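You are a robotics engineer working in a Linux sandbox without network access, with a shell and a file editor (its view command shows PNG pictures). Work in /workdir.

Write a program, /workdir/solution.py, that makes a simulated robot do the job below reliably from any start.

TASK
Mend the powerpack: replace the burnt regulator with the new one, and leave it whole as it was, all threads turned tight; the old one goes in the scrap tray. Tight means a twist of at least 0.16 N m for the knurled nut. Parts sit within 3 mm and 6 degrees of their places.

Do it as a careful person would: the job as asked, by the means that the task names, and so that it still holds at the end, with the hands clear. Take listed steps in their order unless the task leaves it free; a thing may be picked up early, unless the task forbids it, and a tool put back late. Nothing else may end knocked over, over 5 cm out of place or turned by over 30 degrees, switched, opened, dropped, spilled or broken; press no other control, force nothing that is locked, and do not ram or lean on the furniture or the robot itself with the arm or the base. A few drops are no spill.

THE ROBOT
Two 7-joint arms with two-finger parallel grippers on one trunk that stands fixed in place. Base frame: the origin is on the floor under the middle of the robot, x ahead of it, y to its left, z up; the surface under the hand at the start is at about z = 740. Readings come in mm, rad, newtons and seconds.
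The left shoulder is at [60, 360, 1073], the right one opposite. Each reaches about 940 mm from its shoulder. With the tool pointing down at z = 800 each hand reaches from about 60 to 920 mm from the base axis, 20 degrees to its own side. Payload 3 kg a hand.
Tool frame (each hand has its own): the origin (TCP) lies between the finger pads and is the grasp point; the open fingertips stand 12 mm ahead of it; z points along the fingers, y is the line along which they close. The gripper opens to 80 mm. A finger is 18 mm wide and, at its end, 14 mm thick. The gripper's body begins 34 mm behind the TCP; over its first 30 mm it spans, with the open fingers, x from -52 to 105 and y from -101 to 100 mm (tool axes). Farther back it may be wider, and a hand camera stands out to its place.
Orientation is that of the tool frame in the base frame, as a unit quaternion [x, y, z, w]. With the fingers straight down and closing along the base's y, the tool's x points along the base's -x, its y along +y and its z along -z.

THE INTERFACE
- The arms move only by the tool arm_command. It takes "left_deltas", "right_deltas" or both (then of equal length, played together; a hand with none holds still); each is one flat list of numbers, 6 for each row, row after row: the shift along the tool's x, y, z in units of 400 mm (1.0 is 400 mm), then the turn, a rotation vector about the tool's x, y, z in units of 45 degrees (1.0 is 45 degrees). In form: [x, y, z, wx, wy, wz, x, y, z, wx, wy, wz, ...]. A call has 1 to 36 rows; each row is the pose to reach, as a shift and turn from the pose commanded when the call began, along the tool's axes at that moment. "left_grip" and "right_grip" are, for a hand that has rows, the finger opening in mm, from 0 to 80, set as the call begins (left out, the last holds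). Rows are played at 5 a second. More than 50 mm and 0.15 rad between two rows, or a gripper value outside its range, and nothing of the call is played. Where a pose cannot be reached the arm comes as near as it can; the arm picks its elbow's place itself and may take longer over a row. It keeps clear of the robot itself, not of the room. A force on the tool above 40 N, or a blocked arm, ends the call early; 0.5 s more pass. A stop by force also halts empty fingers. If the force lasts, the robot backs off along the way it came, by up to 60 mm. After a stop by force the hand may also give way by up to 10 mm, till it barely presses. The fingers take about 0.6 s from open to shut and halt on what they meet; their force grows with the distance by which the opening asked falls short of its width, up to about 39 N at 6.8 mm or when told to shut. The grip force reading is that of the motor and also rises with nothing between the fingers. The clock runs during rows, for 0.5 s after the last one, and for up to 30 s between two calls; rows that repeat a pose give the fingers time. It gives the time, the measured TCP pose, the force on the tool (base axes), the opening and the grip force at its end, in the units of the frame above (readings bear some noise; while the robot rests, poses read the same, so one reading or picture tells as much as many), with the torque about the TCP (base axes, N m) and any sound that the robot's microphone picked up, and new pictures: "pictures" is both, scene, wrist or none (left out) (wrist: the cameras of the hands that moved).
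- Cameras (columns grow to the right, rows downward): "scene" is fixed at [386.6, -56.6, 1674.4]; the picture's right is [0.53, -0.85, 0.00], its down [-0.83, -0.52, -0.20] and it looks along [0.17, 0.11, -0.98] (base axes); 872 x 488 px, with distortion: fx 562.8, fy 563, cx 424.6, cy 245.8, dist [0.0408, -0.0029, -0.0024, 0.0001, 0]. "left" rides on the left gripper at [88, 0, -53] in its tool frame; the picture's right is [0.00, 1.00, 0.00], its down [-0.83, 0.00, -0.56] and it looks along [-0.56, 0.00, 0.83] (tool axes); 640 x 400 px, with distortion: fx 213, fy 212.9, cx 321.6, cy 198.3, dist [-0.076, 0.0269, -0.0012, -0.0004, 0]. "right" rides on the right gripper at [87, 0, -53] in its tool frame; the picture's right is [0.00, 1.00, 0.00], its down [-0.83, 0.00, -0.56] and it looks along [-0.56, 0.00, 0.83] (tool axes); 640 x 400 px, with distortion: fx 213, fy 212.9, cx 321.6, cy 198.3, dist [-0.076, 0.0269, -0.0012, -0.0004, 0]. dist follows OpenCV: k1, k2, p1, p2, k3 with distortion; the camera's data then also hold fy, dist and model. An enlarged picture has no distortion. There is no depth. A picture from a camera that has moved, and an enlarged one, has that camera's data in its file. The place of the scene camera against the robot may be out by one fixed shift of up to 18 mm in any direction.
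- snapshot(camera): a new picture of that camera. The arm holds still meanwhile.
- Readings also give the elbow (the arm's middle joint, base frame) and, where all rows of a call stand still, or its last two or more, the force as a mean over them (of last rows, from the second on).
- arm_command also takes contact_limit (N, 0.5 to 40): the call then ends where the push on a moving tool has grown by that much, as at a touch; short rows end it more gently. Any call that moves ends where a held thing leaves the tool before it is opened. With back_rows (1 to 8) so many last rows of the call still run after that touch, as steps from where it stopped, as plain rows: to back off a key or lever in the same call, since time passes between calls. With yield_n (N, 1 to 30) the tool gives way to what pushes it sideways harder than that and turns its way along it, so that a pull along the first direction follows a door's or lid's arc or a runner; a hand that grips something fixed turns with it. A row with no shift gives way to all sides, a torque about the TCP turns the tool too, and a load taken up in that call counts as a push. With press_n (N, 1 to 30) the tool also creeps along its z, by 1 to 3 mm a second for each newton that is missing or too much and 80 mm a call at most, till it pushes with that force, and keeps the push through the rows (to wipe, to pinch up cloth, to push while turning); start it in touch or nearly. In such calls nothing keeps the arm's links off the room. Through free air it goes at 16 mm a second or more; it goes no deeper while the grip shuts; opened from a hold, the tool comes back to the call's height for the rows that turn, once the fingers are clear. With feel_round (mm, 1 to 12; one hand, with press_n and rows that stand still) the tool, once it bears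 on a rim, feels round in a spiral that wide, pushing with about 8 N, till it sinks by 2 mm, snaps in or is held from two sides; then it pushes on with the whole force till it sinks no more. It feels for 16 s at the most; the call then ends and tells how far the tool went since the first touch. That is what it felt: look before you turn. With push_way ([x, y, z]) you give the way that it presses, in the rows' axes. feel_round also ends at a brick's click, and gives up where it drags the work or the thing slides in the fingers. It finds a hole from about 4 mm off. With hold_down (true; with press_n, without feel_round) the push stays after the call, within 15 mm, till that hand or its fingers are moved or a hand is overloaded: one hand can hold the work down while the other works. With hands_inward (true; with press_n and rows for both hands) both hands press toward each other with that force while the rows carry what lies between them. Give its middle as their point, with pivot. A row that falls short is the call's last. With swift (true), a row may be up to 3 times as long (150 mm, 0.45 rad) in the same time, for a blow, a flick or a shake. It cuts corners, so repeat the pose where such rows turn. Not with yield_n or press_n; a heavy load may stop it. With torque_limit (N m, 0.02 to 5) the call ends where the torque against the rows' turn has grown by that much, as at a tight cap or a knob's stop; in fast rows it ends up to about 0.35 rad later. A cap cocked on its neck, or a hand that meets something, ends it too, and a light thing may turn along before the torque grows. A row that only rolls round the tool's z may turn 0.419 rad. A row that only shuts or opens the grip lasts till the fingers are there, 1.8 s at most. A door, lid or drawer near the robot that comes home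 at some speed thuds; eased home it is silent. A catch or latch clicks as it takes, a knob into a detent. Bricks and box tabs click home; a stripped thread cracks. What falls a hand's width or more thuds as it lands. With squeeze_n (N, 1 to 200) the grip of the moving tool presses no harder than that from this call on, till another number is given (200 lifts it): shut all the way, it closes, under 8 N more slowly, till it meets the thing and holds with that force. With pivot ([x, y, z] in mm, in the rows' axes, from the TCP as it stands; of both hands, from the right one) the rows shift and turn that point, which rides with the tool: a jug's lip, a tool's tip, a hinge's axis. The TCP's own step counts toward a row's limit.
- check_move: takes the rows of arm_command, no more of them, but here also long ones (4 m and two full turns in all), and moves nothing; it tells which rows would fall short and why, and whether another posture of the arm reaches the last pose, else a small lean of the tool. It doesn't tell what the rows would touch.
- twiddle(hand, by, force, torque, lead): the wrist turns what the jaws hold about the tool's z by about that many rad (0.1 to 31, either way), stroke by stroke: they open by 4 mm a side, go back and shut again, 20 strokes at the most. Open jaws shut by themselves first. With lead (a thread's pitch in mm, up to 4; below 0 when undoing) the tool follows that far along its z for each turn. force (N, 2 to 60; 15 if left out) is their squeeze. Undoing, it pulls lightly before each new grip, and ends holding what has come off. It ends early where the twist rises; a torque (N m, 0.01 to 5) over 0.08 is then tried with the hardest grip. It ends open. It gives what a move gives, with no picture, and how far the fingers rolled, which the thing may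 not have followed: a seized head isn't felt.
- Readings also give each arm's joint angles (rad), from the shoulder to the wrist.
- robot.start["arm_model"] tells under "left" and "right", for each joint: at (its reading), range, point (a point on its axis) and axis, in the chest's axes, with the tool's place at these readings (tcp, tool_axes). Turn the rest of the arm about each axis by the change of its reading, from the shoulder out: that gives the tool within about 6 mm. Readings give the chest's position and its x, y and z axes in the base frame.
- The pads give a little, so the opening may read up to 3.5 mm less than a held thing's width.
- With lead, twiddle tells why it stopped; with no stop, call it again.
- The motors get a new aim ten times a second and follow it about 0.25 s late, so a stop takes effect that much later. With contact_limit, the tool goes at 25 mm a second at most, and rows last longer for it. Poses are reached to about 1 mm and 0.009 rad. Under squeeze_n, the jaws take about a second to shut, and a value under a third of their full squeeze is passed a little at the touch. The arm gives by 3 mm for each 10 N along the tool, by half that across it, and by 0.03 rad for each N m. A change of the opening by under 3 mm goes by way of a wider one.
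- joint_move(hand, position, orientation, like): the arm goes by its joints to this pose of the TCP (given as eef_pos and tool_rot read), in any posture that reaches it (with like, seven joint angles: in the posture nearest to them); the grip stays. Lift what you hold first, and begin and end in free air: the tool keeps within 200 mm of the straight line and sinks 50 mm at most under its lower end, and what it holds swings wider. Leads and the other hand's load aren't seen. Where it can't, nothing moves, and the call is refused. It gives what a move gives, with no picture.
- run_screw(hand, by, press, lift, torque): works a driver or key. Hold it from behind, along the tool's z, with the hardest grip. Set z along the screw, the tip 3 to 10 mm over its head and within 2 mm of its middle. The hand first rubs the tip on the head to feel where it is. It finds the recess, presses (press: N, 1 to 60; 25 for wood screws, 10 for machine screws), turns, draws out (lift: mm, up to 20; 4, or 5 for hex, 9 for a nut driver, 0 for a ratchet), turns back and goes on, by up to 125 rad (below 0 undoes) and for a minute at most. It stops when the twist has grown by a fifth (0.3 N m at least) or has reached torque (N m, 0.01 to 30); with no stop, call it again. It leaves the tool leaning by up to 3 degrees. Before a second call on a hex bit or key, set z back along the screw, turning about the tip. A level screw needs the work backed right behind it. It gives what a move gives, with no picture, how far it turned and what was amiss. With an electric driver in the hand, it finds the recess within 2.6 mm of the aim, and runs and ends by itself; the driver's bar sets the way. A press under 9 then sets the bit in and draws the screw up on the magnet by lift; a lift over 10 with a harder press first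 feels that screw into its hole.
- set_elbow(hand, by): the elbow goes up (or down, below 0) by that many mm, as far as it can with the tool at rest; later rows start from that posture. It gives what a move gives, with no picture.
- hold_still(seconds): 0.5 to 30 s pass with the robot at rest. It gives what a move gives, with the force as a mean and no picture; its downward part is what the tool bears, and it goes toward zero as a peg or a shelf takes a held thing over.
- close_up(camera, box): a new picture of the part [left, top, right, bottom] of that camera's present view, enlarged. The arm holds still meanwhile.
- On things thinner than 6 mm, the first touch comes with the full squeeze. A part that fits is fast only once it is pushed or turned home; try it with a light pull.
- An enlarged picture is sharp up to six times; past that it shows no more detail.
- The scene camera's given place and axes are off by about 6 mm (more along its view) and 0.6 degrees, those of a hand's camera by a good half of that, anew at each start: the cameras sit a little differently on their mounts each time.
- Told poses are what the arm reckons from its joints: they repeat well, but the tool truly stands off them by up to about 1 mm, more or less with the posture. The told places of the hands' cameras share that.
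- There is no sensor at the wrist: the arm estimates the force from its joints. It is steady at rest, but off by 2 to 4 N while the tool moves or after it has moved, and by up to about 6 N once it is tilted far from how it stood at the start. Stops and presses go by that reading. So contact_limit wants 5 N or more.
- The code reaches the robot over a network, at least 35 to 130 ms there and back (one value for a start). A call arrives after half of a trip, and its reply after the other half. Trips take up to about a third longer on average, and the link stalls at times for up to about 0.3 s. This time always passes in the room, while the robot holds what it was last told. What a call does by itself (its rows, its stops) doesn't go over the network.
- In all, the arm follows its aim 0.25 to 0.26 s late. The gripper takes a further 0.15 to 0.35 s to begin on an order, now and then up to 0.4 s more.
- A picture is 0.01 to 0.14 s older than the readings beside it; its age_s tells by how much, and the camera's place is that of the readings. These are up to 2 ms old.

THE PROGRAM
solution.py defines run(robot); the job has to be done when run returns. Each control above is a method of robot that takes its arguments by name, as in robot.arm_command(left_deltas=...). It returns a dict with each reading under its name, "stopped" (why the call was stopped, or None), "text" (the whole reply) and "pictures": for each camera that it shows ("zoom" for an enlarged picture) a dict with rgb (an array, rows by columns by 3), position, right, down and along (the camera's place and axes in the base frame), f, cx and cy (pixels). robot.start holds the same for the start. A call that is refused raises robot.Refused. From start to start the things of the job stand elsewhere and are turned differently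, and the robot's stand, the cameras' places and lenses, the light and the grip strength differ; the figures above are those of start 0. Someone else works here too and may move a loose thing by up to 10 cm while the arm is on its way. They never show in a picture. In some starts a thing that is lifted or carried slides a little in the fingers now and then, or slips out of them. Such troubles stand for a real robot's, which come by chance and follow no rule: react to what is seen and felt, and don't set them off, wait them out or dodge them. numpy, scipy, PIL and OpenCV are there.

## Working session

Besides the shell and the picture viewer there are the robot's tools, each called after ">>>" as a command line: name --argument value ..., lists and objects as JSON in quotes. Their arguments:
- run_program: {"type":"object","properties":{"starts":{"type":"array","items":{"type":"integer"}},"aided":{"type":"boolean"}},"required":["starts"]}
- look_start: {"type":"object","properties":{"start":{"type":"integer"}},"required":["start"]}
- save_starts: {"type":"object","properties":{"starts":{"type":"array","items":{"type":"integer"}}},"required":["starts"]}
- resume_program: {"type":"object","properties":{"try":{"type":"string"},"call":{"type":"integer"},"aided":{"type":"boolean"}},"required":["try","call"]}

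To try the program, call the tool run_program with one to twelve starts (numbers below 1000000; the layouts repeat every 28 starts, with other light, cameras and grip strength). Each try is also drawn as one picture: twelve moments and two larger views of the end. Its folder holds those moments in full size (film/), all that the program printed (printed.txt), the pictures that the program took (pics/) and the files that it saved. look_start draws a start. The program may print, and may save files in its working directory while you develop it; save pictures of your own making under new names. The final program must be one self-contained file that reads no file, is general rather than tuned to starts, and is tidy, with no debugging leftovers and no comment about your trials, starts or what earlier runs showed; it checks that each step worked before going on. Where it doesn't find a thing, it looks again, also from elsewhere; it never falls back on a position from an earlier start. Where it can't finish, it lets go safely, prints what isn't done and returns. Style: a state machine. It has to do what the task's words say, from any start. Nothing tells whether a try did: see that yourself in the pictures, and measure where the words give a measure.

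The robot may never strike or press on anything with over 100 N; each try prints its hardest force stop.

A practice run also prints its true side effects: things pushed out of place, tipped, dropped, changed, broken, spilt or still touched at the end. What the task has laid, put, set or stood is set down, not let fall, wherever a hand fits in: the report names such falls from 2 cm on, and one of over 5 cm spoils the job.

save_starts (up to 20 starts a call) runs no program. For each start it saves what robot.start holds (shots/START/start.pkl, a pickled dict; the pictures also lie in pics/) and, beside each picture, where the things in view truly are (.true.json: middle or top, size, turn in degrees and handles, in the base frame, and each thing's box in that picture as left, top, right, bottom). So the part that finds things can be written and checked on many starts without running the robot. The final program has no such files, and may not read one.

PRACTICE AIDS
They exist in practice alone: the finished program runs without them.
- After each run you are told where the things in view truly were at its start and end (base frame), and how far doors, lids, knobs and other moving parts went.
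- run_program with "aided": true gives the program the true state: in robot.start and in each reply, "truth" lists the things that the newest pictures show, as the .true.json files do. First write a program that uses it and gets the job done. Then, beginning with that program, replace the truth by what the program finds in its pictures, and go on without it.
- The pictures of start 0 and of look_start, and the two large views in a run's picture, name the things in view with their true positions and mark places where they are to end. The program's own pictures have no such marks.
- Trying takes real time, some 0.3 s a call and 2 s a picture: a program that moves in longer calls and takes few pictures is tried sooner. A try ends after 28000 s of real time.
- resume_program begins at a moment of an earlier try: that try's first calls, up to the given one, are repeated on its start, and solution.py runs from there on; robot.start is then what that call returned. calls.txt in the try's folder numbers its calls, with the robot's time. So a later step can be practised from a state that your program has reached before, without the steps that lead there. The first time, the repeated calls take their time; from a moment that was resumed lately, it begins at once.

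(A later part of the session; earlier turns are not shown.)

```bash
cd /workdir; cat dev/src/00* dev/src/10_geometry* dev/src/25_things* 
```

```text
"""Mend the powerpack: swap its burnt regulator for the new one.

A state machine undoes the nut, lays cover and heat sink aside, moves the burnt
regulator to the scrap tray, seats the new one and builds the pack up again.
Every thing is found with the cameras right before it is handled, and every
step is checked before the next one begins.

Lengths are in mm, angles in rad, and a pose is a 4 x 4 matrix.
"""
import math
from dataclasses import dataclass, replace
from enum import Enum
from functools import cached_property, lru_cache
from itertools import combinations, product

import cv2
import numpy as np
from scipy.spatial.transform import Rotation

DEG = math.pi / 180
UP = np.array([0.0, 0.0, 1.0])
TABLE_Z = 740.0


class Setback(Exception):
    """A step did not work; its state is entered anew."""


# ---------------------------------------------------------------- geometry

def make_pose(place=(0, 0, 0), turn=(0, 0, 0)):
    """The pose with this place and this rotation vector."""
    pose = np.eye(4)
    pose[:3, :3] = cv2.Rodrigues(np.array(turn, float))[0]
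    pose[:3, 3] = place
    return pose


def flat_pose(x, y, z, yaw=0.0):
    return make_pose((x, y, z), (0, 0, yaw))


def tool_down(place, yaw):
    """A tool pose with the fingers straight down and its x along the heading yaw."""
    return flat_pose(*place, yaw) @ np.diag([1.0, -1.0, -1.0, 1.0])


def inverse(pose):
    back = np.eye(4)
    back[:3, :3] = pose[:3, :3].T
    back[:3, 3] = -pose[:3, :3].T @ pose[:3, 3]
    return back


def carry(pose, points):
    """Points given in the pose's frame, in the frame that the pose is given in."""
    return np.asarray(points, float) @ pose[:3, :3].T + pose[:3, 3]


def shifted(pose, by):
    moved = pose.copy()
    moved[:3, 3] += by
    return moved


def at_height(pose, z):
    return shifted(pose, UP * (z - pose[2, 3]))


def spun(pose, angle):
    """The pose turned about the vertical through its own origin."""
    turned = flat_pose(0, 0, 0, angle) @ pose
    turned[:3, 3] = pose[:3, 3]
    return turned


def turn_of(pose):
    return Rotation.from_matrix(pose[:3, :3]).as_rotvec()


def offset(start, end):
    """Shift and rotation vector from one pose to another, in the first one's axes."""
    step = inverse(start) @ end
    return np.r_[step[:3, 3], turn_of(step)]


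def yaw_of(pose):
    return math.atan2(pose[1, 0], pose[0, 0])


def tilt_of(pose):
    return math.acos(np.clip(pose[2, 2], -1, 1))


def levelled(pose, z):
    return flat_pose(pose[0, 3], pose[1, 3], z, yaw_of(pose))


def wrap(angle):
    return (angle + math.pi) % (2 * math.pi) - math.pi


def apart(one, other):
    """The level distance between two poses."""
    return float(np.linalg.norm(one[:2, 3] - other[:2, 3]))


def heading(angle):
    return np.array([math.cos(angle), math.sin(angle), 0.0])


def box_points(xs, ys, zs):
    return np.stack(np.meshgrid(xs, ys, zs, indexing="ij"), -1).reshape(-1, 3).astype(float)


def level_grid(xs, ys):
    """Points at height zero, in rows along x and columns along y."""
    return box_points(xs, ys, [0]).reshape(len(xs), len(ys), 3)


def spaced(half, step):
    """Even steps from -half to half, none longer than step."""
    return np.linspace(-half, half, math.ceil(2 * half / step) + 1)


def poses_at(places, turns):
    """Each of the turns at each of the places."""
    poses = np.tile(np.array(turns), (len(places), 1, 1, 1))
    poses[..., :3, 3] = places[:, None]
    return poses.reshape(-1, 4, 4)


def carry_all(poses, points):
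    return points @ poses[:, :3, :3].transpose(0, 2, 1) + poses[:, None, :3, 3]


# ---------------------------------------------------------------- the things

# Colours, as lowest and highest logs of red/green, blue/green and green, less the table's.
GREEN = (-0.12, -0.12, -1.2), (0.11, 0.12, 0.7)
BEIGE = (0.24, -0.25, -0.5), (0.46, 0.0, 0.7)
WHITE = (0.12, 0.0, -0.2), (0.42, 0.35, 0.9)
BLUE = (-0.7, 0.3, -1.2), (0.12, 1.0, 0.4)
RED = (0.8, -0.3, -2.0), (2.2, 0.4, 0.2)
BLACK = (0.12, -0.1, -2.5), (0.38, 0.3, -0.4)
GREY = (0.1, 0.0, -1.4), (0.36, 0.25, 0.6)
BROWN = (0.33, -0.15, -1.6), (0.7, 0.12, -0.2)
YELLOW = (0.35, -1.0, -0.9), (0.75, -0.4, 0.5)
ORANGE = (0.38, -0.45, -1.1), (0.7, -0.15, 0.2)

PITCH = 1.0         # of the nut's thread, in mm a turn
THREAD_TURNS = 6    # from where the nut takes the thread to where it bears on the cover
HEIGHT_WORTH = 2.5  # heights are known better than places, so a gap over a thing counts for more


@dataclass
class Patch:
    """A level rectangle of one colour or, with a border, a band round it of any other."""
    colour: tuple
    centre: tuple
    size: tuple
    border: float = 0.0

    def kernel(self, yaw, cell):
        reach = int((math.hypot(*self.centre[:2]) + math.hypot(*self.size) / 2 + self.border) / cell) + 1
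        steps = np.arange(-reach, reach + 1) * cell
        local = carry(flat_pose(0, 0, 0, -yaw), level_grid(steps, steps))[..., :2] - self.centre[:2]
        beyond = np.max(np.abs(local) - np.divide(self.size, 2), -1)
        cells = (beyond > 0) & (beyond <= self.border) if self.border else beyond <= 0
        return (cells / cells.sum()).astype(np.float32)


@dataclass(eq=False)
class Thing:
    """What a thing looks like, in a frame at the middle of its foot, and where it is."""
    name: str
    size: tuple
    edges: Edges
    patches: list
    solid: Edges = None        # its edges from all sides, for a part that may topple
    blocks: list = None        # (x, y, length, width, top) of the room that it takes up
    handle: tuple = None       # (x, z) of the grasp point, and length and width there
    seat: tuple = None         # its place in the frame of the base
    entry: float = 0.0         # how far over its seat it meets what guides it
    twofold: bool = False      # its outline is the same after half a turn
    round: bool = False
    pose: np.ndarray = None
    seated: bool = False
    lost: bool = True          # it has to be sought
    fallen: bool = False       # it may lie askew, or on top of something

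    def __post_init__(self):
        self.blocks = self.blocks or [(0, 0, *self.size)]

    @property
    def middle(self):
        return UP * self.size[2] / 2

    def corners(self, margin=0.0):
        length, width, height = self.size
        a, b = length / 2 + margin, width / 2 + margin
        return box_points((-a, a), (-b, b), (0, height))

    def underside(self):
        length, width, _ = self.size
        return box_points(spaced(length / 2, 12), spaced(width / 2, 12), [0])

    def as_it_lies(self):
        """A toppled part as a level thing of its own, and the way in which its top points there."""
        quarter = math.pi / 2
        hinge = math.atan2(-self.pose[2, 0], self.pose[2, 1])
        hinge = hinge if self.round else round(hinge / quarter) * quarter
        tip = math.atan2(*(self.pose @ flat_pose(0, 0, 0, hinge))[2, 1:3])
        if abs(tip - round(tip / quarter) * quarter) < 12 * DEG:
            tip = round(tip / quarter) * quarter
        own = make_pose(turn=(tip, 0, 0)) @ flat_pose(0, 0, 0, -hinge)
        points = carry(own, self.solid.at)
        length, width, height = np.ptp(points, axis=0)
        own = shifted(own, -points.min(0) - (length / 2, width / 2, 0))
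        pose = self.pose @ inverse(own)
        handle = 0, self.handle[1] + (height - self.size[2]) / 2, length, width
        return Thing(self.name, (length, width, height), self.solid.moved(own), [], handle=handle,
                     entry=self.entry, round=self.round and abs(tip) == math.pi,
                     pose=levelled(pose, pose[2, 3]), fallen=True), own[:3, 2]


def room(points, things):
    """How far the nearest of the points keeps off these things; points lie along the last but one axis."""
    least = np.full(points.shape[:-2], np.inf)
    for thing in things:
        x, y, z = np.moveaxis(carry(inverse(thing.pose), points)[..., None], -2, 0)
        at_x, at_y, length, width, top = np.transpose(thing.blocks)
        beside = np.maximum(np.abs(x - at_x) - length / 2, np.abs(y - at_y) - width / 2)
        gaps = np.maximum(beside, HEIGHT_WORTH * (z - top))
        least = np.minimum(least, gaps.min((-1, -2)))
    return least


def make_base():
    edges = (rectangle(35.5, 0, 17.7, 79, 70.1, MORE_RED, (12, 10))
             + rectangle(-47.9, 0, 56.3, 16.1, 40, MORE_BLUE, (4, 8))
             + circle(5, 22, 41.85, 4.8, LIGHTER, 12) + circle(5, -22, 41.85, 4.8, LIGHTER, 12)
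             + rectangle(0, 0, 11.6, 163.6, 87.6, DARKER, (12, 6), 8, AVERTED))
    patches = [Patch(WHITE, (-48, 0, 56), (14, 36)), Patch(YELLOW, (-48, 0, 56), (24, 66)),
               Patch(ORANGE, (36, 0, 18), (78, 70)),
               Patch(GREEN, (0, 0, 12), (0, 0), 40)]
    blocks = [(0, 0, 164, 88, 18), (-48, 0, 48, 72, 57), (5, 0, 13, 57, 42), (-14, 0, 10, 10, 72),
              (46, 0, 42, 6, 45)]
    return Thing("powerpack base", (164, 88, 72), edges, patches, blocks=blocks)


def make_cover():
    edges = (joined(rectangle(47.35 + 6 * k, 0, 65.7, 2.4, 29.8, DARKER, (1, 5), 0.4) for k in range(-3, 4))
             + rectangle(-56.05, 0, 52.7, 38.1, 30.1, MORE_BLUE, (8, 6))
             + rectangle(0, 0, 52.6, 163.55, 87.55, MORE_RED, (12, 8), 8, AVERTED))
    patches = [Patch(BEIGE, (20, 0, 53), (116, 80)), Patch(WHITE, (-56, 0, 53), (34, 26)),
               Patch(BEIGE, (-56, 30, 53), (44, 22)), Patch(BEIGE, (-56, -30, 53), (44, 22)),
               Patch(BEIGE, (0, 0, 53), (168, 92), 12)]
    blocks = [(0, 0, 164, 88, 52.7), (47, 0, 50, 40, 66)]
    return Thing("cover", (164, 88, 66), edges, patches, blocks=blocks, handle=(47, 66.8, 50, 40),
                 seat=(0, 0, 12), entry=11)


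def make_nut():
    edges = (circle(0, 0, 15, 11.17, DARKER, 36, AVERTED).either_way() + circle(0, 0, 15, 2.9, DARKER, 12)
             + circle(0, 0, 4.2, 11.3, DARKER, 36, FACING))
    collar = circle(0, 0, 0, 7.4, DARKER, 20, FACING)
    solid = (drum_outline(11.3, 4.1, 15, LESS_GREEN) + circle(0, 0, 15, 2.9, DARKER, 12).on_face(UP)
             + circle(0, 0, 0, 3.6, DARKER, 12).on_face(-UP) + collar.either_way().on_face(-UP)
             + crease(collar.at, (collar.out - UP) * 0.7, -UP, LESS_GREEN))
    patches = [Patch(BLACK, (0, 0, 10), (18, 18)), Patch(GREY, (0, 0, 10), (36, 36), 9)]
    return Thing("knurled nut", (23, 23, 15), edges, patches, solid, handle=(0, 14.4, 23, 23),
                 seat=(-13.85, 0, 64.7), entry=7.3, round=True)


def pin_holes(z, tint):
    """The two holes, one wide and one narrow, by which a part goes on the pins of the base."""
    return circle(18, 0, z, 3.55, tint, 12) + circle(-18, 0, z, 2.38, tint, 10)


def make_sink():
    fins = joined(rectangle(0, y, 22, 51.8, 1.9, LIGHTER, (6, 1), 0.5) for y in (-18, -12, -6.2, 6.2, 12, 18))
    edges = fins + pin_holes(5.1, DARKER)
    plate = rectangle(0, 0, 0, 52, 38, LIGHTER, (9, 7), 2, FACING) + pin_holes(0, DARKER)
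    solid = edges.on_face(UP) + plate.on_face(-UP) + box_outline((52, 38, 22), LIGHTER).either_way()
    patches = [Patch(GREY, (0, 0, 13), (50, 36)), Patch(GREY, (0, 0, 13), (60, 46), 12)]
    return Thing("heat sink", (52, 38, 22), edges, patches, solid, handle=(0, 20, 52, 38),
                 seat=(45.7, 0, 37), entry=8, twofold=True)


def make_regulator(name, colour, label_tint, hole_tint, outline_tint):
    top = rectangle(0, 0, 16, 25.1, 26.1, label_tint, (8, 8), 2) + pin_holes(16, hole_tint)
    edges = top + rectangle(0, 0, 16, 52, 34, outline_tint, (8, 5), 3, AVERTED)
    solid = top.on_face(UP) + pin_holes(0, hole_tint).on_face(-UP) + box_outline((52, 34, 16), outline_tint)
    patches = [Patch(colour, (-19, 0, 16), (12, 30)), Patch(colour, (19, 0, 16), (12, 30)),
               Patch(colour, (0, 0, 12), (58, 40), 12)]
    return Thing(name, (52, 34, 16), edges, patches, solid, handle=(0, 18, 52, 34),
                 seat=(45.7, 0, 21), entry=24, twofold=True)


def make_tray():
    edges = (rectangle(0, 0, 24, 130, 100, REDDER, (12, 10), 10, AVERTED)
             + rectangle(0, 0, 1, 126, 97, REDDER, (12, 10), 10, FACING))
    patches = [Patch(RED, (0, 0, 24), (128, 98)), Patch(RED, (0, 0, 1), (124, 94)),
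               Patch(RED, (0, 0, 13), (134, 104), 15)]
    blocks = [(x, 0, 4, 100, 25) for x in (-63, 63)] + [(0, y, 130, 4, 25) for y in (-48, 48)]
    blocks.append((0, 0, 130, 100, 4))
    return Thing("scrap tray", (130, 100, 25), edges, patches, blocks=blocks, twofold=True)cat: 'dev/src/00*': No such file or directory
```

```bash
cd /workdir; cat dev/src/40_arm*
```

```text
# ---------------------------------------------------------------- the arms

ROW_UNITS = np.array([400.0] * 3 + [math.pi / 4] * 3)
MOUNT = make_pose((86.65, 0, -52.8), Rotation.from_matrix(
    [[0, -0.8269, -0.5624], [1, 0, 0], [0, -0.5624, 0.8269]]).as_rotvec())
WRIST_BACK, WRIST_ASIDE = 207.0, 88.0
WRIST_EASY, WRIST_LIMIT = 670.0, 706.0
MOST_ACROSS = 51 * DEG      # how far an arm reaches across the trunk


def finger_edges(gap):
    """The edges of the dark finger pads, in the tool's frame."""
    edges = []
    for side in (-1, 1):
        def at(x, y, z):
            return x, side * (gap / 2 + y), z
        edges += [line(at(8.75, 2, 9.68), at(8.75, 7.5, 9.83), (0, 0, 1), DARKER, 5),
                  line(at(8.75, 9.46, 7), at(8.75, 9.46, -4), (0, side, 0), DARKER, 8),
                  line(at(6, 8.05, -5.78), at(-7, 8.05, -5.78), (0, side, 0), DARKER, 7),
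                  line(at(-8.75, 1.5, -5.32), at(-8.75, 6.2, -5.44), (-1, 0, 0), DARKER, 5)]
    return joined(edges)


def hand_bodies(gap):
    """The convex parts of the hand that its own camera sees."""
    bodies = [box_points((-35, 35), (-101, 101), (-34, -45))]
    for side in (-1, 1):
        pad = box_points((-10, 10), side * (gap / 2 + np.array([-0.5, 15.5])), (-7, 11.5))
        root = box_points((-13, 13), side * (gap / 2 + np.array([8, 32])), [-36])
        bodies += [pad, np.vstack([pad[np.abs(pad[:, 1]) > gap / 2 + 5], root])]
    return bodies


@lru_cache
def hand_points(gap):
    """Points all over the hand's outside, in the tool's frame."""
    points = [box_points((-30, -15, 0, 15, 30), spaced(84, 12), [-34]),
              box_points((-15, 0, 15), (-101, -92, 92, 101), (-34, -75)),
              box_points(np.linspace(45, 105, 6), spaced(21, 12), [-41]),
              box_points((-52, -41), (-20, 0, 20), [-45]), box_points([105], (-21, 21), [-75])]
    points += [[55 * heading(k * 30 * DEG) + UP * z for k in range(12)] for z in (-120, -260)]
    for outward, z in ((0, 12), (5, 12), (10, 12), (14.5, 12), (16.5, -6), (22, -20), (27, -34)):
        points.append(box_points(spaced(9, 6), (-gap / 2 - outward, gap / 2 + outward), [z]))
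    return np.vstack(points)


def path(start, end, step, turn=0.14, spin=None):
    """Even poses from start (left out) to end; spin is the turn about the vertical on the way."""
    spin = wrap(yaw_of(end) - yaw_of(start)) if spin is None else spin
    shift, lean = end[:3, 3] - start[:3, 3], offset(start, spun(end, -spin))[3:]
    count = max(1, math.ceil(np.linalg.norm(shift) / step),
                math.ceil((abs(spin) + np.linalg.norm(lean)) / turn))
    return [shifted(spun(start @ make_pose(turn=lean * part), spin * part), shift * part)
            for part in np.arange(1, count + 1) / count]


class Arm:
    """One arm with its gripper and camera."""

    def __init__(self, robot, hand):
        self.robot, self.hand, self.reading = robot, hand, robot.start
        model = robot.start["arm_model"][hand]
        self.shoulder = np.add(robot.start["chest position"], model["point"][0])
        self.rolls = np.sort(np.multiply(model["range"][6], np.sign(model["axis"][6][2])))
        self.aim = self.pose        # where the tool settles under the present command
        self.settled = 1            # free moves that this estimate rests on
        self.mount = MOUNT
        self.load = None            # the thing in the fingers
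        self.held = None            # its pose in the tool's frame
        self.width = None           # the opening that it gave
        self.shut = False
        self.parked = False

    @property
    def pose(self):
        turn = Rotation.from_quat(self.reading[self.hand + "_tool_rot"]).as_rotvec()
        return make_pose(self.reading[self.hand + "_eef_pos"], turn)

    @property
    def gap(self):
        return self.reading[self.hand + "_finger_gap"]

    def holds(self):
        """Whether the load is still between the fingers."""
        return abs(self.gap - self.width) < 3

    # ------------------------------------------------------------ reach

    def posture(self, tools):
        """For one tool pose or many: the wrist's distance from the shoulder, and its roll."""
        x, y, z = np.einsum("...ij,...i->j...", tools[..., :3, :3], self.shoulder - tools[..., :3, 3])
        middle = self.rolls.mean()
        return np.hypot(np.hypot(x, y) - WRIST_ASIDE, z + WRIST_BACK), middle + wrap(np.arctan2(y, x) - middle)

    def strain(self, tools):
        """A cost that grows towards the limits of the arm, and is infinite beyond them."""
        reach, roll = self.posture(tools)
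        spare = np.minimum(roll - self.rolls[0], self.rolls[1] - roll)
        cost = (np.maximum(reach - WRIST_EASY, 0) / 10) ** 2 + 0.4 * np.abs(roll) + 8 * np.maximum(0.7 - spare, 0)
        x, y, _ = np.moveaxis(tools[..., :3, 3] - self.shoulder, -1, 0)
        across = np.arctan2(-np.sign(self.shoulder[1]) * y, x)
        return np.where((reach < WRIST_LIMIT) & (spare > 0.25) & (across < MOST_ACROSS), cost, np.inf)

    def drawn_in(self, tool, reach):
        """The tool pose, moved towards the shoulder as far as the wrist lies beyond that reach."""
        x, y, _ = self.shoulder - tool[:3, 3]
        return shifted(tool, heading(math.atan2(y, x)) * max(self.posture(tool)[0] - reach, 0))

    def spin_between(self, start, end):
        """The turn about the vertical from one tool pose to another that the wrist can make."""
        roll = self.posture(end)[1] - self.posture(start)[1]
        return roll + wrap(yaw_of(end) - yaw_of(start) - roll)

    def points(self):
        """The hand and what it holds, in the tool's frame."""
        points = hand_points(round(self.gap))
        if self.load:
            points = np.vstack([points, carry(self.held, self.load.corners())])
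        return points

    # ------------------------------------------------------------ moves

    def play(self, poses, grip=None, free=True, **options):
        """Pass through these poses; False if the arm stopped short. Free: nothing is touched."""
        if grip is not None:
            options[self.hand + "_grip"], self.shut = float(grip), grip == 0
        while poses:
            rows = np.array([offset(self.aim, pose) for pose in poses[:36]])
            count = 1 + np.argmax(np.append(np.linalg.norm(rows[:-1, 3:], axis=1) > 2.7, True))
            options[self.hand + "_deltas"] = (rows[:count] / ROW_UNITS).ravel().tolist()
            self.reading = self.robot.arm_command(**options)
            options.pop(self.hand + "_grip", None)
            self.aim, poses = poses[count - 1], poses[count:]
            miss = offset(self.aim, self.pose)
            short = np.linalg.norm(miss[:3]) > 8 or np.linalg.norm(miss[3:]) > 0.1
            if self.reading["stopped"] or short or "press_n" in options:
                self.aim, self.settled = self.pose, 0
                return not self.reading["stopped"] and (not short or "press_n" in options)
            if free:
                self.settled = min(self.settled + 1, 4)
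                self.aim = self.aim @ make_pose(miss[:3] / self.settled, miss[3:] / self.settled)
        return True

    def move(self, goal, step=40.0, **options):
        return self.play(path(self.aim, goal, step), **options)

    def rise(self, by, step=15.0, **options):
        return self.move(shifted(self.aim, UP * by), step, **options)

    def set_fingers(self, gap, **options):
        self.play([self.aim], grip=gap, free=False, **options)

    def roll(self, angle, turn=0.4, **options):
        """Turn the tool about its own z; a positive angle tightens."""
        count = math.ceil(abs(angle) / turn)
        return self.play([self.aim @ flat_pose(0, 0, 0, angle * (k + 1) / count) for k in range(count)],
                         **options)

    # ------------------------------------------------------------ the camera

    def calibrate(self):
        """Learn from an enlarged picture of the fingers how the camera truly sits on the hand."""
        picture = self.robot.close_up(camera=self.hand, box=[150, 180, 490, 392])["pictures"]["zoom"]
        edges = finger_edges(self.gap).moved(inverse(MOUNT))
        starts = [make_pose(shift) for shift in box_points(spaced(8, 1.6), spaced(8, 1.6), spaced(16, 2))]
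        slack = (2.5, 2.5, 4, 0.0035, 0.0035, 0.0035)
        fit = View(picture, np.eye(4)).best_fit(edges, np.eye(4), starts, slack, step=1.5)
        if fit.share > 0.6:
            self.mount = MOUNT @ inverse(fit.pose)
        return fit.share > 0.6

    def view(self, picture, load_hidden=True):
        tool = camera_pose(picture) @ inverse(MOUNT)
        view = View(picture, tool @ self.mount, tool)
        for body in hand_bodies(self.gap):
            view.hide(carry(tool, body))
        if self.load and load_hidden:
            view.hide(carry(tool @ self.held, self.load.corners(1.5)))
        return view

    def snapshot(self):
        return self.view(self.robot.snapshot(camera=self.hand)["pictures"][self.hand])

    def zoom(self, points):
        """An enlarged picture of these points, or None where they lie outside the camera's field."""
        lens = Lens(self.robot.start["pictures"][self.hand])
        pixels = lens.pixels(carry(inverse(self.pose @ self.mount), points))
        pixels = pixels[pixels[:, 0] > -1e3]
        if not len(pixels):
            return None
        low, high = np.clip(pixels.min(0), 0, lens.size), np.clip(pixels.max(0), 0, lens.size)
        if np.min(high - low) < 8:
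            return None
        half = np.max(np.append((high - low) / lens.size, 1 / 6)) * lens.size / 2
        middle = np.clip((low + high) / 2, half, lens.size - half)
        box = np.r_[middle - half, middle + half].round().astype(int).tolist()
        return self.robot.close_up(camera=self.hand, box=box)["pictures"]["zoom"]
```

```bash
cd /workdir; cat dev/src/50_plan*
```

```text
# ---------------------------------------------------------------- planning

RELAY_COST = 12.0       # what it is worth to spare laying a thing down on its way
BRUSH_COST = 100.0      # and to spare a grasp in which a finger may brush something
TOPPLED = 30 * DEG      # a part that leans more has to be set upright first
WIDEST = 80             # opening of the fingers
NUT_OPENING = 32        # narrow enough for the fingers to pass the cover's vent
LONGEST_SHIFT = 42.0    # how far the pack may be moved to make room for the hand


@dataclass
class Grasp:
    arm: Arm
    hold: np.ndarray    # the tool's pose in the thing's frame, once the fingers are shut
    width: float        # of the thing between the shut fingers
    opening: int = NUT_OPENING
    skew: float = 0.0   # how far the fingers turn the thing as they shut
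    lean: float = 0.0   # how far the tool leans about the line that they shut along
    cost: float = 0.0

    @property
    def openings(self):
        """The fingers need room both where they come down and where they shut."""
        return self.opening, round(self.width)

    def tool(self, pose):
        """Where the open hand goes to take a thing at this pose."""
        return spun(pose @ self.hold, self.skew)


@dataclass
class Plan:
    grasp: Grasp = None
    goal: np.ndarray = None
    cost: float = math.inf
    relay: bool = False


@dataclass
class Strokes:
    arm: Arm = None
    first: float = 0.0  # the tool's heading where an undoing stroke begins
    last: float = 0.0   # and where it ends
    cost: float = math.inf


def is_upright(grasp):
    """Whether a grasp leans little enough for work on the pack."""
    return abs(grasp.lean) < 11 * DEG


class Scene:
    """What is known of the table and its things, and how the arms can get at them."""

    def __init__(self, arms):
        self.arms, self.table = arms, None
        self.base, self.cover, self.nut = make_base(), make_cover(), make_nut()
        self.sink, self.tray = make_sink(), make_tray()
        self.old = make_regulator("burnt regulator", BROWN, LIGHTER, DARKER, DARKER)
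        self.new = make_regulator("new regulator", BLUE, MORE_RED, -MORE_BLUE, BLUER)
        self.things = [self.base, self.old, self.new, self.sink, self.cover, self.nut, self.tray]
        for thing in (self.old, self.sink, self.cover, self.nut):
            thing.seated = True
        self.undone = 0.0       # the turns by which the nut is undone
        self.tried = []         # the held thing, wherever it could not be set down

    def seat_of(self, thing):
        raised = PITCH * max(self.undone, 0) if thing is self.nut else 0
        return shifted(self.base.pose @ make_pose(thing.seat), UP * raised)

    def anchor(self):
        """The part that shows where the pack stands."""
        return self.cover if self.cover.seated else self.base

    def note(self, thing, pose):
        """Keep where a thing is; the pack takes its seated parts along."""
        if thing is self.anchor():
            self.base.pose, self.base.lost = levelled(pose, TABLE_Z), False
            for part in self.things:
                if part.seated:
                    part.pose, part.lost = self.seat_of(part), False
        thing.pose, thing.lost = pose, False

    def others(self, thing):
        return [other for other in self.things if other.name != thing.name and not other.lost]

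    def heights(self, thing):
        """Over the table, the heights at which a thing's foot may be."""
        if thing.seated:
            return [thing.seat[2]]
        return [0, thing.seat[2], thing.seat[2] + thing.entry] if thing.fallen else [0]

    def on_seat(self, thing):
        miss = offset(self.seat_of(thing), thing.pose)
        return np.linalg.norm(miss[:3]) < 2.5 and np.linalg.norm(miss[3:]) < 4 * DEG

    def in_tray(self, thing):
        corners = carry(inverse(self.tray.pose) @ thing.pose, thing.corners())
        return bool(np.all(np.abs(corners[:, :2]) < (66, 51)) and corners[:, 2].min() < 14)

    def on_table(self, thing):
        return not thing.fallen and thing.pose[2, 3] < TABLE_Z + 2

    def settle(self, thing):
        """Judge whether a fallen thing has come to rest on its seat, or level on something."""
        if thing is self.nut and apart(thing.pose, self.seat_of(thing)) < 8:
            raised = thing.pose[2, 3] - TABLE_Z - thing.seat[2]
            self.undone = float(np.clip(raised / PITCH, 0, THREAD_TURNS))
            thing.seated, thing.fallen = True, False
        elif thing.seat and self.on_seat(thing):
            thing.seated, thing.fallen = True, False
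        elif tilt_of(thing.pose) < (8 if thing.round else 3) * DEG:
            underside, floor = carry(thing.pose, thing.underside() * 0.7), TABLE_Z
            for other in self.others(thing):
                x, y, _ = carry(inverse(other.pose), underside).T
                for at_x, at_y, length, width, top in other.blocks:
                    if np.any((np.abs(x - at_x) < length / 2) & (np.abs(y - at_y) < width / 2)):
                        floor = max(floor, other.pose[2, 3] + top)
            if abs(thing.pose[2, 3] - floor) < 6:
                yaw = yaw_of(self.base.pose if thing.round else thing.pose)
                thing.pose, thing.fallen = flat_pose(*thing.pose[:2, 3], floor, yaw), False

    def wall_cost(self, points):
        wall = self.table.to_wall(points).min()
        return math.inf if wall < 4 else (max(18 - wall, 0) / 3) ** 2

    def tightness(self, tool, opening, thing):
        """A cost that grows as the hand nears the wall or other things, and is infinite if it would touch."""
        points = carry(tool, hand_points(opening))
        gap = min(room(points, self.others(thing)), HEIGHT_WORTH * (points[:, 2].min() - TABLE_Z))
        return math.inf if gap < 0 else self.wall_cost(points) + max(6 - gap, 0) + BRUSH_COST * (gap < 1.5)

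    def effort(self, arm, tool, openings, thing):
        """The cost of a tool pose for the arm, and for the hand at the worst of these openings."""
        strain = float(arm.strain(tool))
        if strain == math.inf:
            return strain
        return strain + max(self.tightness(tool, opening, thing) for opening in openings)

    @lru_cache
    def grasps(self, thing):
        """Ways to hold a thing from above: turned, skewed to its sides or leaning."""
        x, z, length, width = thing.handle
        own = replace(thing, pose=np.eye(4))
        turns, skews = (range(0, 360, 15), [0]) if thing.round else (range(0, 360, 90), range(-30, 31, 15))
        found = []
        for turn, skew, lean in product(turns, skews, (0, -10, 10, -20, 20, -30, 30)):
            dip = 9 * math.sin(abs(lean) * DEG) - 12 * (1 - math.cos(lean * DEG))
            hold = tool_down((x, 0, z + dip), turn * DEG) @ make_pose(turn=(0, lean * DEG, 0))
            lengthwise = turn % 180 == 90 and not thing.round
            between, beside = (length, width) if lengthwise else (width, length)
            opening = round(between * math.cos(skew * DEG) + beside * math.sin(abs(skew) * DEG) + 9)
            if room(carry(spun(hold, skew * DEG), hand_points(opening)), [own]) > 1.5:
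                cost = 0.4 * abs(lean) + abs(skew) + 7 * lengthwise + (turn != 0) * x / 25
                found += [Grasp(arm, hold, between, opening, skew * DEG, lean * DEG, cost)
                          for arm in self.arms]
        return found

    def table_spots(self, thing, reserved=()):
        """Poses on the table for a thing, with costs that keep it handy and out of the way."""
        places = self.table.grid(16).reshape(-1, 3)
        yaws = yaw_of(thing.pose) + np.arange(0, 360, 15) * DEG
        poses = poses_at(places, [flat_pose(0, 0, 0, yaw) for yaw in yaws])
        length, width, height = thing.size
        points = carry_all(poses, box_points(spaced(length / 2, 30), spaced(width / 2, 30), [0]))
        rim = self.table.to_rim(points).min(1)
        costs = np.where(rim > 25, (np.maximum(70 - rim, 0) / 20) ** 2, np.inf)
        costs += (np.maximum(125 - self.table.to_wall(poses[:, :3, 3]), 0) / 20) ** 2
        costs += np.linalg.norm(poses[:, :2, 3] - thing.pose[:2, 3], axis=1) / 100
        for other in (*self.others(thing), *self.tried, *reserved):
            if not other.seated:
                gap = room(points, [replace(other, blocks=[(0, 0, *other.size)])])
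                wanted = 85 if (height > 50) != (other.size[2] > 50) else 50
                costs += np.where(gap > 18, (np.maximum(wanted - gap, 0) / 15) ** 2, np.inf)
        return poses[np.isfinite(costs)], costs[np.isfinite(costs)]

    def nut_spots(self, nut):
        """Table spots that leave the best one to the cover, which is harder to place."""
        plan = self.plan(self.cover, self.table_spots(self.cover), is_upright)
        return self.table_spots(nut, [replace(self.cover, pose=plan.goal, seated=False)])

    def tray_spots(self, thing):
        """Poses in the tray, level or tipped towards a shoulder so that a hand reaches further."""
        places = carry(self.tray.pose, box_points(spaced(36, 9), spaced(21, 7), [4]))
        poses, costs = [], []
        for arm, lean in [(self.arms[0], 0), *product(self.arms, (8, 16, 24))]:
            axis = np.cross(UP, arm.shoulder - self.tray.pose[:3, 3])
            tipped = make_pose(turn=axis / np.linalg.norm(axis) * lean * DEG)
            some = poses_at(places, [tipped @ spun(self.tray.pose, turn * DEG) for turn in range(0, 360, 15)])
            corners = carry(inverse(self.tray.pose), carry_all(some, thing.corners()))
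            some[:, 2, 3] += 4 - corners[..., 2].min(1)
            spare = np.min((62, 47) - np.abs(corners[..., :2]), (1, 2))
            poses.append(some[spare > 7])
            costs.append(0.15 * lean + (np.maximum(28 - spare[spare > 7], 0) / 10) ** 2)
        return np.vstack(poses), np.concatenate(costs)

    def seat_spots(self, thing):
        turns = range(0, 360, 15) if thing.round else [0]
        return np.array([spun(self.seat_of(thing), turn * DEG) for turn in turns]), np.zeros(len(turns))

    def takes(self, thing):
        """The grasps that can take a thing where it lies, with what that costs."""
        grasps = [replace(grasp, cost=grasp.cost + 3 * grasp.arm.parked
                          + self.effort(grasp.arm, grasp.tool(thing.pose), grasp.openings, thing))
                  for grasp in self.grasps(thing) if not (thing.seated and grasp.skew)]
        return [grasp for grasp in grasps if grasp.cost < math.inf]

    def cheapest(self, thing, grasps, goals, costs, extra=lambda k: 0):
        """The best pair of a grasp and a goal; extra gives a further cost of the k-th goal."""
        best = Plan()
        for grasp in sorted(grasps, key=lambda grasp: grasp.cost):
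            if grasp.cost + costs.min(initial=np.inf) >= best.cost:
                break
            tools = goals @ grasp.hold
            totals = grasp.cost + costs + grasp.arm.strain(tools)
            for k in np.argsort(totals)[:400]:
                if totals[k] >= best.cost:
                    break
                total = totals[k] + self.tightness(tools[k], round(grasp.width + 9), thing)
                if total < best.cost and total + extra(k) < best.cost:
                    best = Plan(grasp, goals[k], total + extra(k))
        return best

    def resting_place(self, arm, spots):
        """The best of the spots for what the arm holds."""
        grasp = Grasp(arm, inverse(arm.held), arm.width)
        goal = self.cheapest(arm.load, [grasp], *spots).goal
        if goal is None:
            raise Setback(f"there is no place for the {arm.load.name}")
        return goal

    def plan(self, thing, spots, suits):
        """How to bring a thing to one of the spots by a grasp that suits, or else to a handier place."""
        takes = [grasp for grasp in self.takes(thing) if is_upright(grasp) or not thing.seated]
        direct = self.cheapest(thing, filter(suits, takes), *spots)
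        if direct.cost < RELAY_COST:
            return direct
        stops, costs = self.table_spots(thing)
        seconds = [grasp for grasp in self.grasps(thing) if is_upright(grasp) and not grasp.skew and suits(grasp)]
        onward = np.array([self.cheapest(thing, [grasp], *spots).cost + grasp.arm.strain(stops @ grasp.hold)
                           for grasp in seconds])

        @lru_cache(None)
        def cramped(k):
            grasp = seconds[np.argmin(onward[:, k])]
            return self.tightness(stops[k] @ grasp.hold, grasp.opening, thing)

        relay = self.cheapest(thing, takes, stops, costs + onward.min(0) + RELAY_COST, cramped)
        best = min(direct, replace(relay, relay=True), key=lambda plan: plan.cost)
        if best.grasp is None:
            raise Setback(f"no hand can move the {thing.name} from where it lies")
        return best

    def tipping(self, thing, top):
        """How to turn a toppled part, whose top points that way, furthest towards upright."""
        ways = []
        for grasp, angle in product(self.takes(thing), range(-80, 81, 5)):
            turn = make_pose(turn=grasp.hold[:3, 1] * angle * DEG)
            turn = shifted(turn, UP * (1 - carry(turn, thing.edges.at)[:, 2].min()))
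            if not grasp.skew and carry(turn @ grasp.hold, hand_points(grasp.opening))[:, 2].min() > 1:
                # It tips over most easily about its longest side.
                left = math.acos(np.clip(turn[2, :3] @ top, -1, 1))
                ways.append((replace(grasp, cost=grasp.cost + 2 * left / DEG - grasp.width), turn))
        (spots, costs), best = self.table_spots(thing), Plan()
        for grasp, turn in sorted(ways, key=lambda way: way[0].cost):
            if grasp.cost + costs.min(initial=np.inf) < best.cost:
                best = min(best, self.cheapest(thing, [grasp], spots @ turn, costs), key=lambda plan: plan.cost)
        if best.grasp is None:
            raise Setback(f"no hand can turn the {thing.name} over where it lies")
        return best

    def strokes(self):
        """The best way to turn the nut."""
        place = carry(self.seat_of(self.nut), (0, 0, self.nut.handle[1]))
        best = Strokes()
        for arm in self.arms:
            x, y, _ = arm.shoulder - place
            yaws = math.atan2(y, x) + np.arange(*arm.rolls, 5 * DEG)
            costs = [self.effort(arm, tool_down(place, yaw), [NUT_OPENING], self.nut) for yaw in yaws]
            for first, steps in product(range(len(yaws)), range(6, 32)):
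                cost = max(costs[first:first + steps + 1]) + 200 / steps + 2 * arm.parked
                if first + steps < len(yaws) and cost < best.cost:
                    best = Strokes(arm, yaws[first], yaws[first + steps], cost)
        return best

    def handiness(self):
        """What the hardest work on the pack costs where it stands: the regulator and the nut."""
        swap = min(grasp.arm.strain(tool) + self.wall_cost(carry(tool, hand_points(grasp.opening)))
                   for grasp in self.grasps(self.old) if grasp.cost < 2
                   for tool in [grasp.tool(self.seat_of(self.old))])
        return swap + self.strokes().cost

    def roomier_place(self, home):
        """A pose of the pack near its home that lets the hands in, or None if it stands well enough."""
        anchor, now = self.anchor(), self.base.pose
        least, best = self.handiness() - 8, None
        if least < 16:
            return None
        loose = [thing for thing in self.others(self.base) if not thing.seated]
        stood = anchor.pose
        for turn, length, spin in product(range(-75, 76, 25), (14, 28, LONGEST_SHIFT), (0, -15, 15)):
            shift = heading(yaw_of(self.table.pose) - math.pi / 2 + turn * DEG) * length
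            pose = shifted(spun(home, spin * DEG), shift)
            if room(carry(pose, self.base.underside()), loose) > 8:
                self.note(anchor, pose @ inverse(now) @ stood)
                cost = self.handiness() + 0.1 * length + 0.1 * abs(spin)
                if cost < least:
                    least, best = cost, pose
        self.note(anchor, stood)
        return best

    def pack_grasp(self, goal):
        """The grasp on the nut by which the closed pack is best moved to this pose."""
        def cost(grasp):
            tool = goal @ inverse(self.base.pose) @ self.nut.pose @ grasp.hold
            return grasp.cost + grasp.arm.strain(tool) + self.wall_cost(carry(tool, hand_points(grasp.opening)))

        grasp = min(self.takes(self.nut), key=cost, default=None)
        if grasp is None or cost(grasp) == math.inf:
            raise Setback("no hand can move the pack from where it stands")
        return grasp

    def lookout(self, arm, along):
        """A tool pose high over the table, that share of the way from its middle to its end."""
        place = carry(self.table.pose, (along * self.table.half[0], -80, 240))
        x, y, _ = arm.shoulder - place
        return arm.drawn_in(tool_down(place, math.atan2(y, x)), WRIST_EASY - 30)

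    def vantage(self, thing):
        """An arm and its tool pose for a close and clear view of the thing."""
        middle = carry(thing.pose, thing.middle)

        def cost(view):
            arm, tool = view
            sight = np.linspace(middle, (tool @ arm.mount)[:3, 3], 12)[1:]
            return (arm.strain(tool) + 3 * arm.parked + self.wall_cost(carry(tool, hand_points(WIDEST)))
                    + max(15 - room(sight, self.others(thing)), 0) + math.dist(tool[:2, 3], middle[:2]) / 5)

        views = [(arm, arm.drawn_in(tool_down(middle + UP * 95, turn * DEG), WRIST_EASY))
                 for arm in self.arms for turn in range(0, 360, 20)]
        view = min(views, key=cost)
        if cost(view) == math.inf:
            raise Setback(f"the {thing.name} lies out of reach")
        return view
```

```bash
cd /workdir; cat dev/src/60_crew*
```

```text
# ---------------------------------------------------------------- handling things

TRAVEL_Z = TABLE_Z + 95     # clear of all that stands on the table
HOVER = 70.0                # over a grasp, the height from which the camera has a good view
NEAR = 22.0                 # and the height at which the fingertips just clear the thing
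SURE = 0.5                  # the share of a thing's edges that has to match
SURER = 0.6                 # and of one that may lie any way up
FIRM, HARDEST = 25, 200     # squeezes

# How a held thing may stray in the tool's axes; the nut lies in the grooves of the pads.
IN_HAND = (6, 0.3, 6, 0.01, 0.15, 0.01)
IN_GROOVES = (0.15, 0.15, 6, 0.005, 0.02, 0.005)

# Where else a part is tried that does not go on its seat, in the base's axes.
FEELERS = ((0, 0), (-0.9, 0), (0.9, 0), (0, -0.9), (0, 0.9), (0, 0))


class Crew:
    """Both arms at the table: they look, pick up, lay down and seat."""

    def __init__(self, robot):
        self.robot = robot
        self.arms = [Arm(robot, hand) for hand in ("left", "right")]
        self.scene = Scene(self.arms)

    # ------------------------------------------------------------ getting about

    @staticmethod
    def must(arm, arrived, doing):
        if not arrived:
            raise Setback(f"the {arm.hand} arm stopped {doing}: {arm.reading['stopped'] or 'out of reach'}")

    @staticmethod
    def above(arm, tool):
        """The tool pose raised till hand and load clear all that is on the table."""
        return shifted(tool, UP * max(TRAVEL_Z - carry(tool, arm.points())[:, 2].min(), 0))

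    def hover(self, arm, tool):
        return self.above(arm, shifted(tool, UP * HOVER))

    def fly(self, arm, goal, grip=None):
        """Go up, then across, clear of the wall and within reach, to a goal in free air."""
        table, start = self.scene.table, self.above(arm, arm.aim)
        if start[2, 3] > arm.aim[2, 3] + 4:
            self.must(arm, arm.move(start, 20), "rising")

        def wall(tool):
            return table.to_wall(carry(tool, arm.points())).min()

        keep, poses = min(wall(start), wall(goal), 25), [arm.aim]
        reach = max(arm.posture(start)[0], arm.posture(goal)[0], WRIST_EASY)
        for pose in path(start, goal, 30, spin=arm.spin_between(start, goal)):
            pose = arm.drawn_in(self.above(arm, pose), reach)
            pose = shifted(pose, table.pose[:3, 1] * min(wall(pose) - keep, 0))
            poses += path(poses[-1], pose, 45, 0.145)
        self.must(arm, arm.play(poses[1:], grip), "on its way")

    def park(self, arm):
        side = np.sign(arm.shoulder[1])
        self.fly(arm, tool_down((305, 271 * side, 1150), -side * 150 * DEG))
        arm.parked = True

    def travel(self, arm, goal, grip=None):
        for other in self.arms:
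            if other is not arm and not other.parked:
                self.park(other)
        arm.parked = False
        self.fly(arm, goal, grip)

    # ------------------------------------------------------------ looking

    def overview(self):
        """The view of the scene camera."""
        picture = self.robot.snapshot(camera="scene")["pictures"]["scene"]
        return View(picture, camera_pose(picture))

    def glance(self, arm, thing, pose, doubt, slack=STANDING):
        """The pose of a thing within doubt (mm) of this one, from an enlarged picture, or None."""
        picture = arm.zoom(carry(pose, thing.corners(doubt + 3)))
        if picture is None:
            return None
        fit = match(arm.view(picture), thing, pose, doubt, ASKEW if thing.fallen else slack)
        return fit.pose if fit.share >= SURE and fit.matched >= 16 else None

    def examine(self, arm, thing, pose):
        """The fit of a fallen part near this pose, whichever way up it lies, or None."""
        picture = arm.zoom(carry(pose, thing.corners(14)))
        fit = picture and recognise(arm.view(picture), thing, pose)
        return fit if fit and fit.share >= SURER and fit.matched >= 16 else None

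    def spot(self, views, thing):
        """The pose of a thing that shows in the arms' present views, or None."""
        scene = self.scene
        found = [(score, guess, arm) for arm, view in views.items() for foot in scene.heights(thing)
                 for score, guess in sightings(view, thing, scene.table, foot, scene.others(thing))]
        found = sorted(found, key=lambda sighting: -sighting[0])[:5]
        if thing.fallen and thing.solid:
            fits = list(filter(None, (self.examine(arm, thing, guess) for _, guess, arm in found)))
            return max(fits, key=lambda fit: fit.merit).pose if fits else None
        for _, guess, arm in found:
            if thing.twofold and thing.pose is not None and guess[:3, 0] @ thing.pose[:3, 0] < 0:
                guess = spun(guess, math.pi)
            pose = self.glance(arm, thing, guess, 8)
            if pose is not None:
                return pose
        return None

    def find(self, thing, views=None):
        """Seek a thing from where the hands are, and then from one lookout after another."""
        thing.lost = True
        lookouts = [(arm, tool) for arm in sorted(self.arms, key=lambda arm: arm.parked)
                    for tool in (self.scene.lookout(arm, along) for along in (0, 0.55, -0.55))
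                    if arm.strain(tool) < math.inf]
        pose = self.spot(views or {arm: arm.snapshot() for arm in self.arms if not arm.parked}, thing)
        while pose is None:
            if not lookouts:
                thing.fallen = bool(thing.seat) and not thing.seated
                raise Setback(f"the {thing.name} is nowhere to be seen")
            arm, tool = lookouts.pop(0)
            self.travel(arm, tool)
            pose = self.spot({arm: arm.snapshot()}, thing)
        self.scene.note(thing, pose)

    def locate(self, thing):
        """Find a thing that was lost, and see from close by how a fallen one lies."""
        if thing.lost:
            self.find(thing)
        if thing.fallen:
            arm, tool = self.scene.vantage(thing)
            self.travel(arm, tool, WIDEST)
            fit = thing.solid and self.examine(arm, thing, thing.pose)
            if fit:
                thing.pose = fit.pose
            if tilt_of(thing.pose) < TOPPLED:
                self.watch(arm, thing, 3 if fit else 8)
                self.scene.settle(thing)

    def review(self):
        """See anew where the loose things lie."""
        for thing in self.scene.others(self.scene.base):
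            if not thing.seated and not thing.fallen:
                self.find(thing)

    def watch(self, arm, thing, doubt):
        """Bring a thing's pose up to date; where it is gone, find it and begin the step anew."""
        pose = self.glance(arm, thing, thing.pose, doubt)
        if pose is None:
            if thing in self.scene.things:
                self.find(self.scene.anchor() if thing.seated else thing)
            raise Setback(f"the {thing.name} was not where it had been seen")
        self.scene.note(thing, pose)

    def check_load(self, arm):
        """Measure how the held thing sits in the fingers; False if the picture leaves that open."""
        thing = arm.load
        if not arm.holds():
            raise Setback(f"the {thing.name} has slipped from the fingers")
        view = arm.view(arm.zoom(carry(arm.pose @ arm.held, thing.corners(9))), load_hidden=False)
        grooved = thing is self.scene.nut
        aside, leans = ([0], [0]) if grooved else (spaced(9, 1.5), range(-18, 19, 3))
        starts = [view.tool @ make_pose(shift, (0, lean * DEG, 0))
                  for shift in box_points(aside, [0], np.arange(-6, 15, 1.5)) for lean in leans]
        fit = view.best_fit(thing.edges.moved(arm.held), view.tool, starts, IN_GROOVES if grooved else IN_HAND)
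        if fit.share >= SURE:
            arm.held = inverse(view.tool) @ fit.pose @ arm.held
        return fit.share >= SURE

    # ------------------------------------------------------------ picking up and letting go

    def reach_for(self, thing, grasp):
        """Bring the open fingers round a thing."""
        arm, scene, planned = grasp.arm, self.scene, thing.pose
        self.travel(arm, self.hover(arm, grasp.tool(planned)), grasp.opening)
        if thing.seated and thing is not scene.anchor():
            self.watch(arm, scene.anchor(), 8)
        self.watch(arm, thing, 8)
        tool = grasp.tool(thing.pose)
        if planned[:3, 0] @ thing.pose[:3, 0] < 0.8 or scene.effort(arm, tool, grasp.openings, thing) == math.inf:
            raise Setback(f"the {thing.name} lies otherwise than was planned for")
        self.must(arm, arm.move(shifted(tool, UP * NEAR), 15), "coming down")
        self.watch(arm, thing, 2)
        tool = grasp.tool(thing.pose)
        over = shifted(tool, UP * NEAR)
        self.must(arm, arm.play([over] + path(over, tool, 5), contact_limit=8), f"at the {thing.name}")

    @staticmethod
    def grip(arm, thing, width, squeeze):
        arm.set_fingers(0, squeeze_n=squeeze)
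        if not -3.5 < arm.gap - width < 2:
            raise Setback(f"the fingers did not close on the {thing.name}")

    def take(self, thing, grasp):
        """Lift the thing that is between the fingers, and see that it came along."""
        arm = grasp.arm
        self.grip(arm, thing, grasp.width, HARDEST if thing is self.scene.cover else FIRM)
        arm.load, arm.held, arm.width = thing, inverse(grasp.hold), arm.gap
        down, guided = arm.aim, 6 if self.scene.on_table(thing) else thing.entry + 4
        if not arm.rise(guided, 5, contact_limit=12, free=False) and arm.holds():
            arm.load = None
            arm.move(down, 5, contact_limit=20, free=False)
            raise Setback(f"the {thing.name} does not come free")
        thing.seated = thing.fallen = False
        self.must(arm, arm.move(self.above(arm, arm.aim), 20), f"lifting the {thing.name}")
        self.check_load(arm)

    def fetch(self, thing, spots, suits):
        """Take up a thing by a grasp that suits one of its spots; gives the arm and that spot."""
        scene = self.scene
        for _ in range(3):
            plan = scene.plan(thing, spots(thing), suits)
            arm, goal = plan.grasp.arm, plan.goal
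            if spots == scene.seat_spots and not plan.relay and not thing.fallen:
                # The pack is measured now, by the same hand, while that is still empty.
                stood = scene.base.pose
                self.travel(arm, self.hover(arm, goal @ plan.grasp.hold), plan.grasp.opening)
                self.watch(arm, scene.anchor(), 8)
                goal = scene.base.pose @ inverse(stood) @ goal
            self.reach_for(thing, plan.grasp)
            self.take(thing, plan.grasp)
            if not plan.relay:
                return arm, goal
            self.lay(arm, goal)
        raise Setback(f"no grasp suits the {thing.name}")

    def release(self, arm):
        """Open the fingers and draw the hand up and off."""
        if arm.shut:
            arm.set_fingers(round(arm.gap + 9))
        arm.load = None
        self.must(arm, arm.rise(NEAR, 8, contact_limit=10), "leaving")
        self.must(arm, arm.move(self.above(arm, shifted(arm.aim, UP * (HOVER - NEAR))), 25), "leaving")

    def let_go(self):
        """Leave both hands empty and clear of the table; what they hold is set down."""
        for arm in self.arms:
            thing = arm.load
            if thing:
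                thing.pose = arm.pose @ arm.held
                if arm.holds():
                    self.lay(arm, self.scene.resting_place(arm, self.scene.table_spots(thing)))
                else:
                    arm.load, thing.lost, thing.fallen = None, True, True
            if self.above(arm, arm.aim)[2, 3] > arm.aim[2, 3] + 4:
                self.release(arm)

    # ------------------------------------------------------------ putting down

    def descend(self, arm, goal, height):
        """Bring the held thing down to that height over its goal, and measure it again."""
        tool = goal @ inverse(arm.held)
        over = at_height(tool, arm.aim[2, 3])
        poses = path(arm.aim, over, 10) + path(over, shifted(tool, UP * height), 5)
        self.must(arm, arm.play(poses, contact_limit=8), f"lowering the {arm.load.name}")
        self.check_load(arm)

    @staticmethod
    def touch_down(arm, goal, height, push):
        """From that height, let the held thing down till it bears; gives how far over its goal it is."""
        tool = goal @ inverse(arm.held)
        over = shifted(tool, UP * height)
        arm.play(path(arm.aim, over, 5) + path(over, shifted(tool, UP * -3.5), 1.5), contact_limit=push, free=False)
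        if not arm.holds():
            raise Setback(f"the {arm.load.name} has slipped from the fingers")
        arm.aim = arm.pose
        return arm.pose[2, 3] - tool[2, 3]

    def set_down(self, arm, goal):
        """Bring the held thing to a goal on the table or in the tray, and let go once it bears."""
        thing = arm.load
        self.travel(arm, self.above(arm, goal @ inverse(arm.held)))
        self.check_load(arm)
        self.scene.tried.append(replace(thing, pose=goal))
        self.descend(arm, goal, 6)
        if self.touch_down(arm, goal, 6, 6) > 4:
            raise Setback(f"something is in the way of the {thing.name}")
        self.scene.tried.clear()
        thing.pose = levelled(goal, carry(goal, thing.underside())[:, 2].min())
        self.release(arm)

    def lay(self, arm, goal):
        """Set the held thing down, and see that it stays there."""
        thing = arm.load
        self.set_down(arm, goal)
        self.watch(arm, thing, 8)

    def make_ready(self, thing):
        """Locate a part; a toppled one is tipped from face to face till it stands upright."""
        for _ in range(6):
            self.locate(thing)
            if tilt_of(thing.pose) < TOPPLED:
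                return
            if not thing.solid:
                break
            lying, top = thing.as_it_lies()
            self.scene.settle(lying)
            plan = self.scene.tipping(lying, top)
            thing.lost = True
            self.reach_for(lying, plan.grasp)
            self.take(lying, plan.grasp)
            self.set_down(plan.grasp.arm, plan.goal)
        raise Setback(f"the {thing.name} does not come upright")

    def insert(self, arm, goal, caught=lambda: True):
        """Bring the held part down on its seat; caught is a further test that it is there."""
        thing, anchor = arm.load, self.scene.anchor()
        self.travel(arm, self.hover(arm, goal @ inverse(arm.held)))
        known = self.check_load(arm) or thing.round
        if not known or carry(arm.held, (thing.handle[0], 0, thing.size[2]))[2] > 7:
            raise Setback(f"the {thing.name} does not sit well enough in the fingers")
        if thing is not self.scene.cover:
            seen = self.glance(arm, anchor, anchor.pose, 3)
            if seen is None or apart(seen, anchor.pose) > 4:
                raise Setback("the pack has been moved")
        clear = thing.entry + 4
        self.descend(arm, goal, clear)
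        for feeler in FEELERS:
            aside = self.scene.base.pose[:3, :2] @ feeler
            height = self.touch_down(arm, shifted(goal, aside), clear, 9)
            self.check_load(arm)
            if height < 2 and tilt_of(arm.pose @ arm.held) < 3 * DEG and caught():
                return
            self.must(arm, arm.rise(clear - height, 5, free=False), f"lifting the {thing.name}")
            self.check_load(arm)
        raise Setback(f"the {thing.name} does not go on its seat")
```

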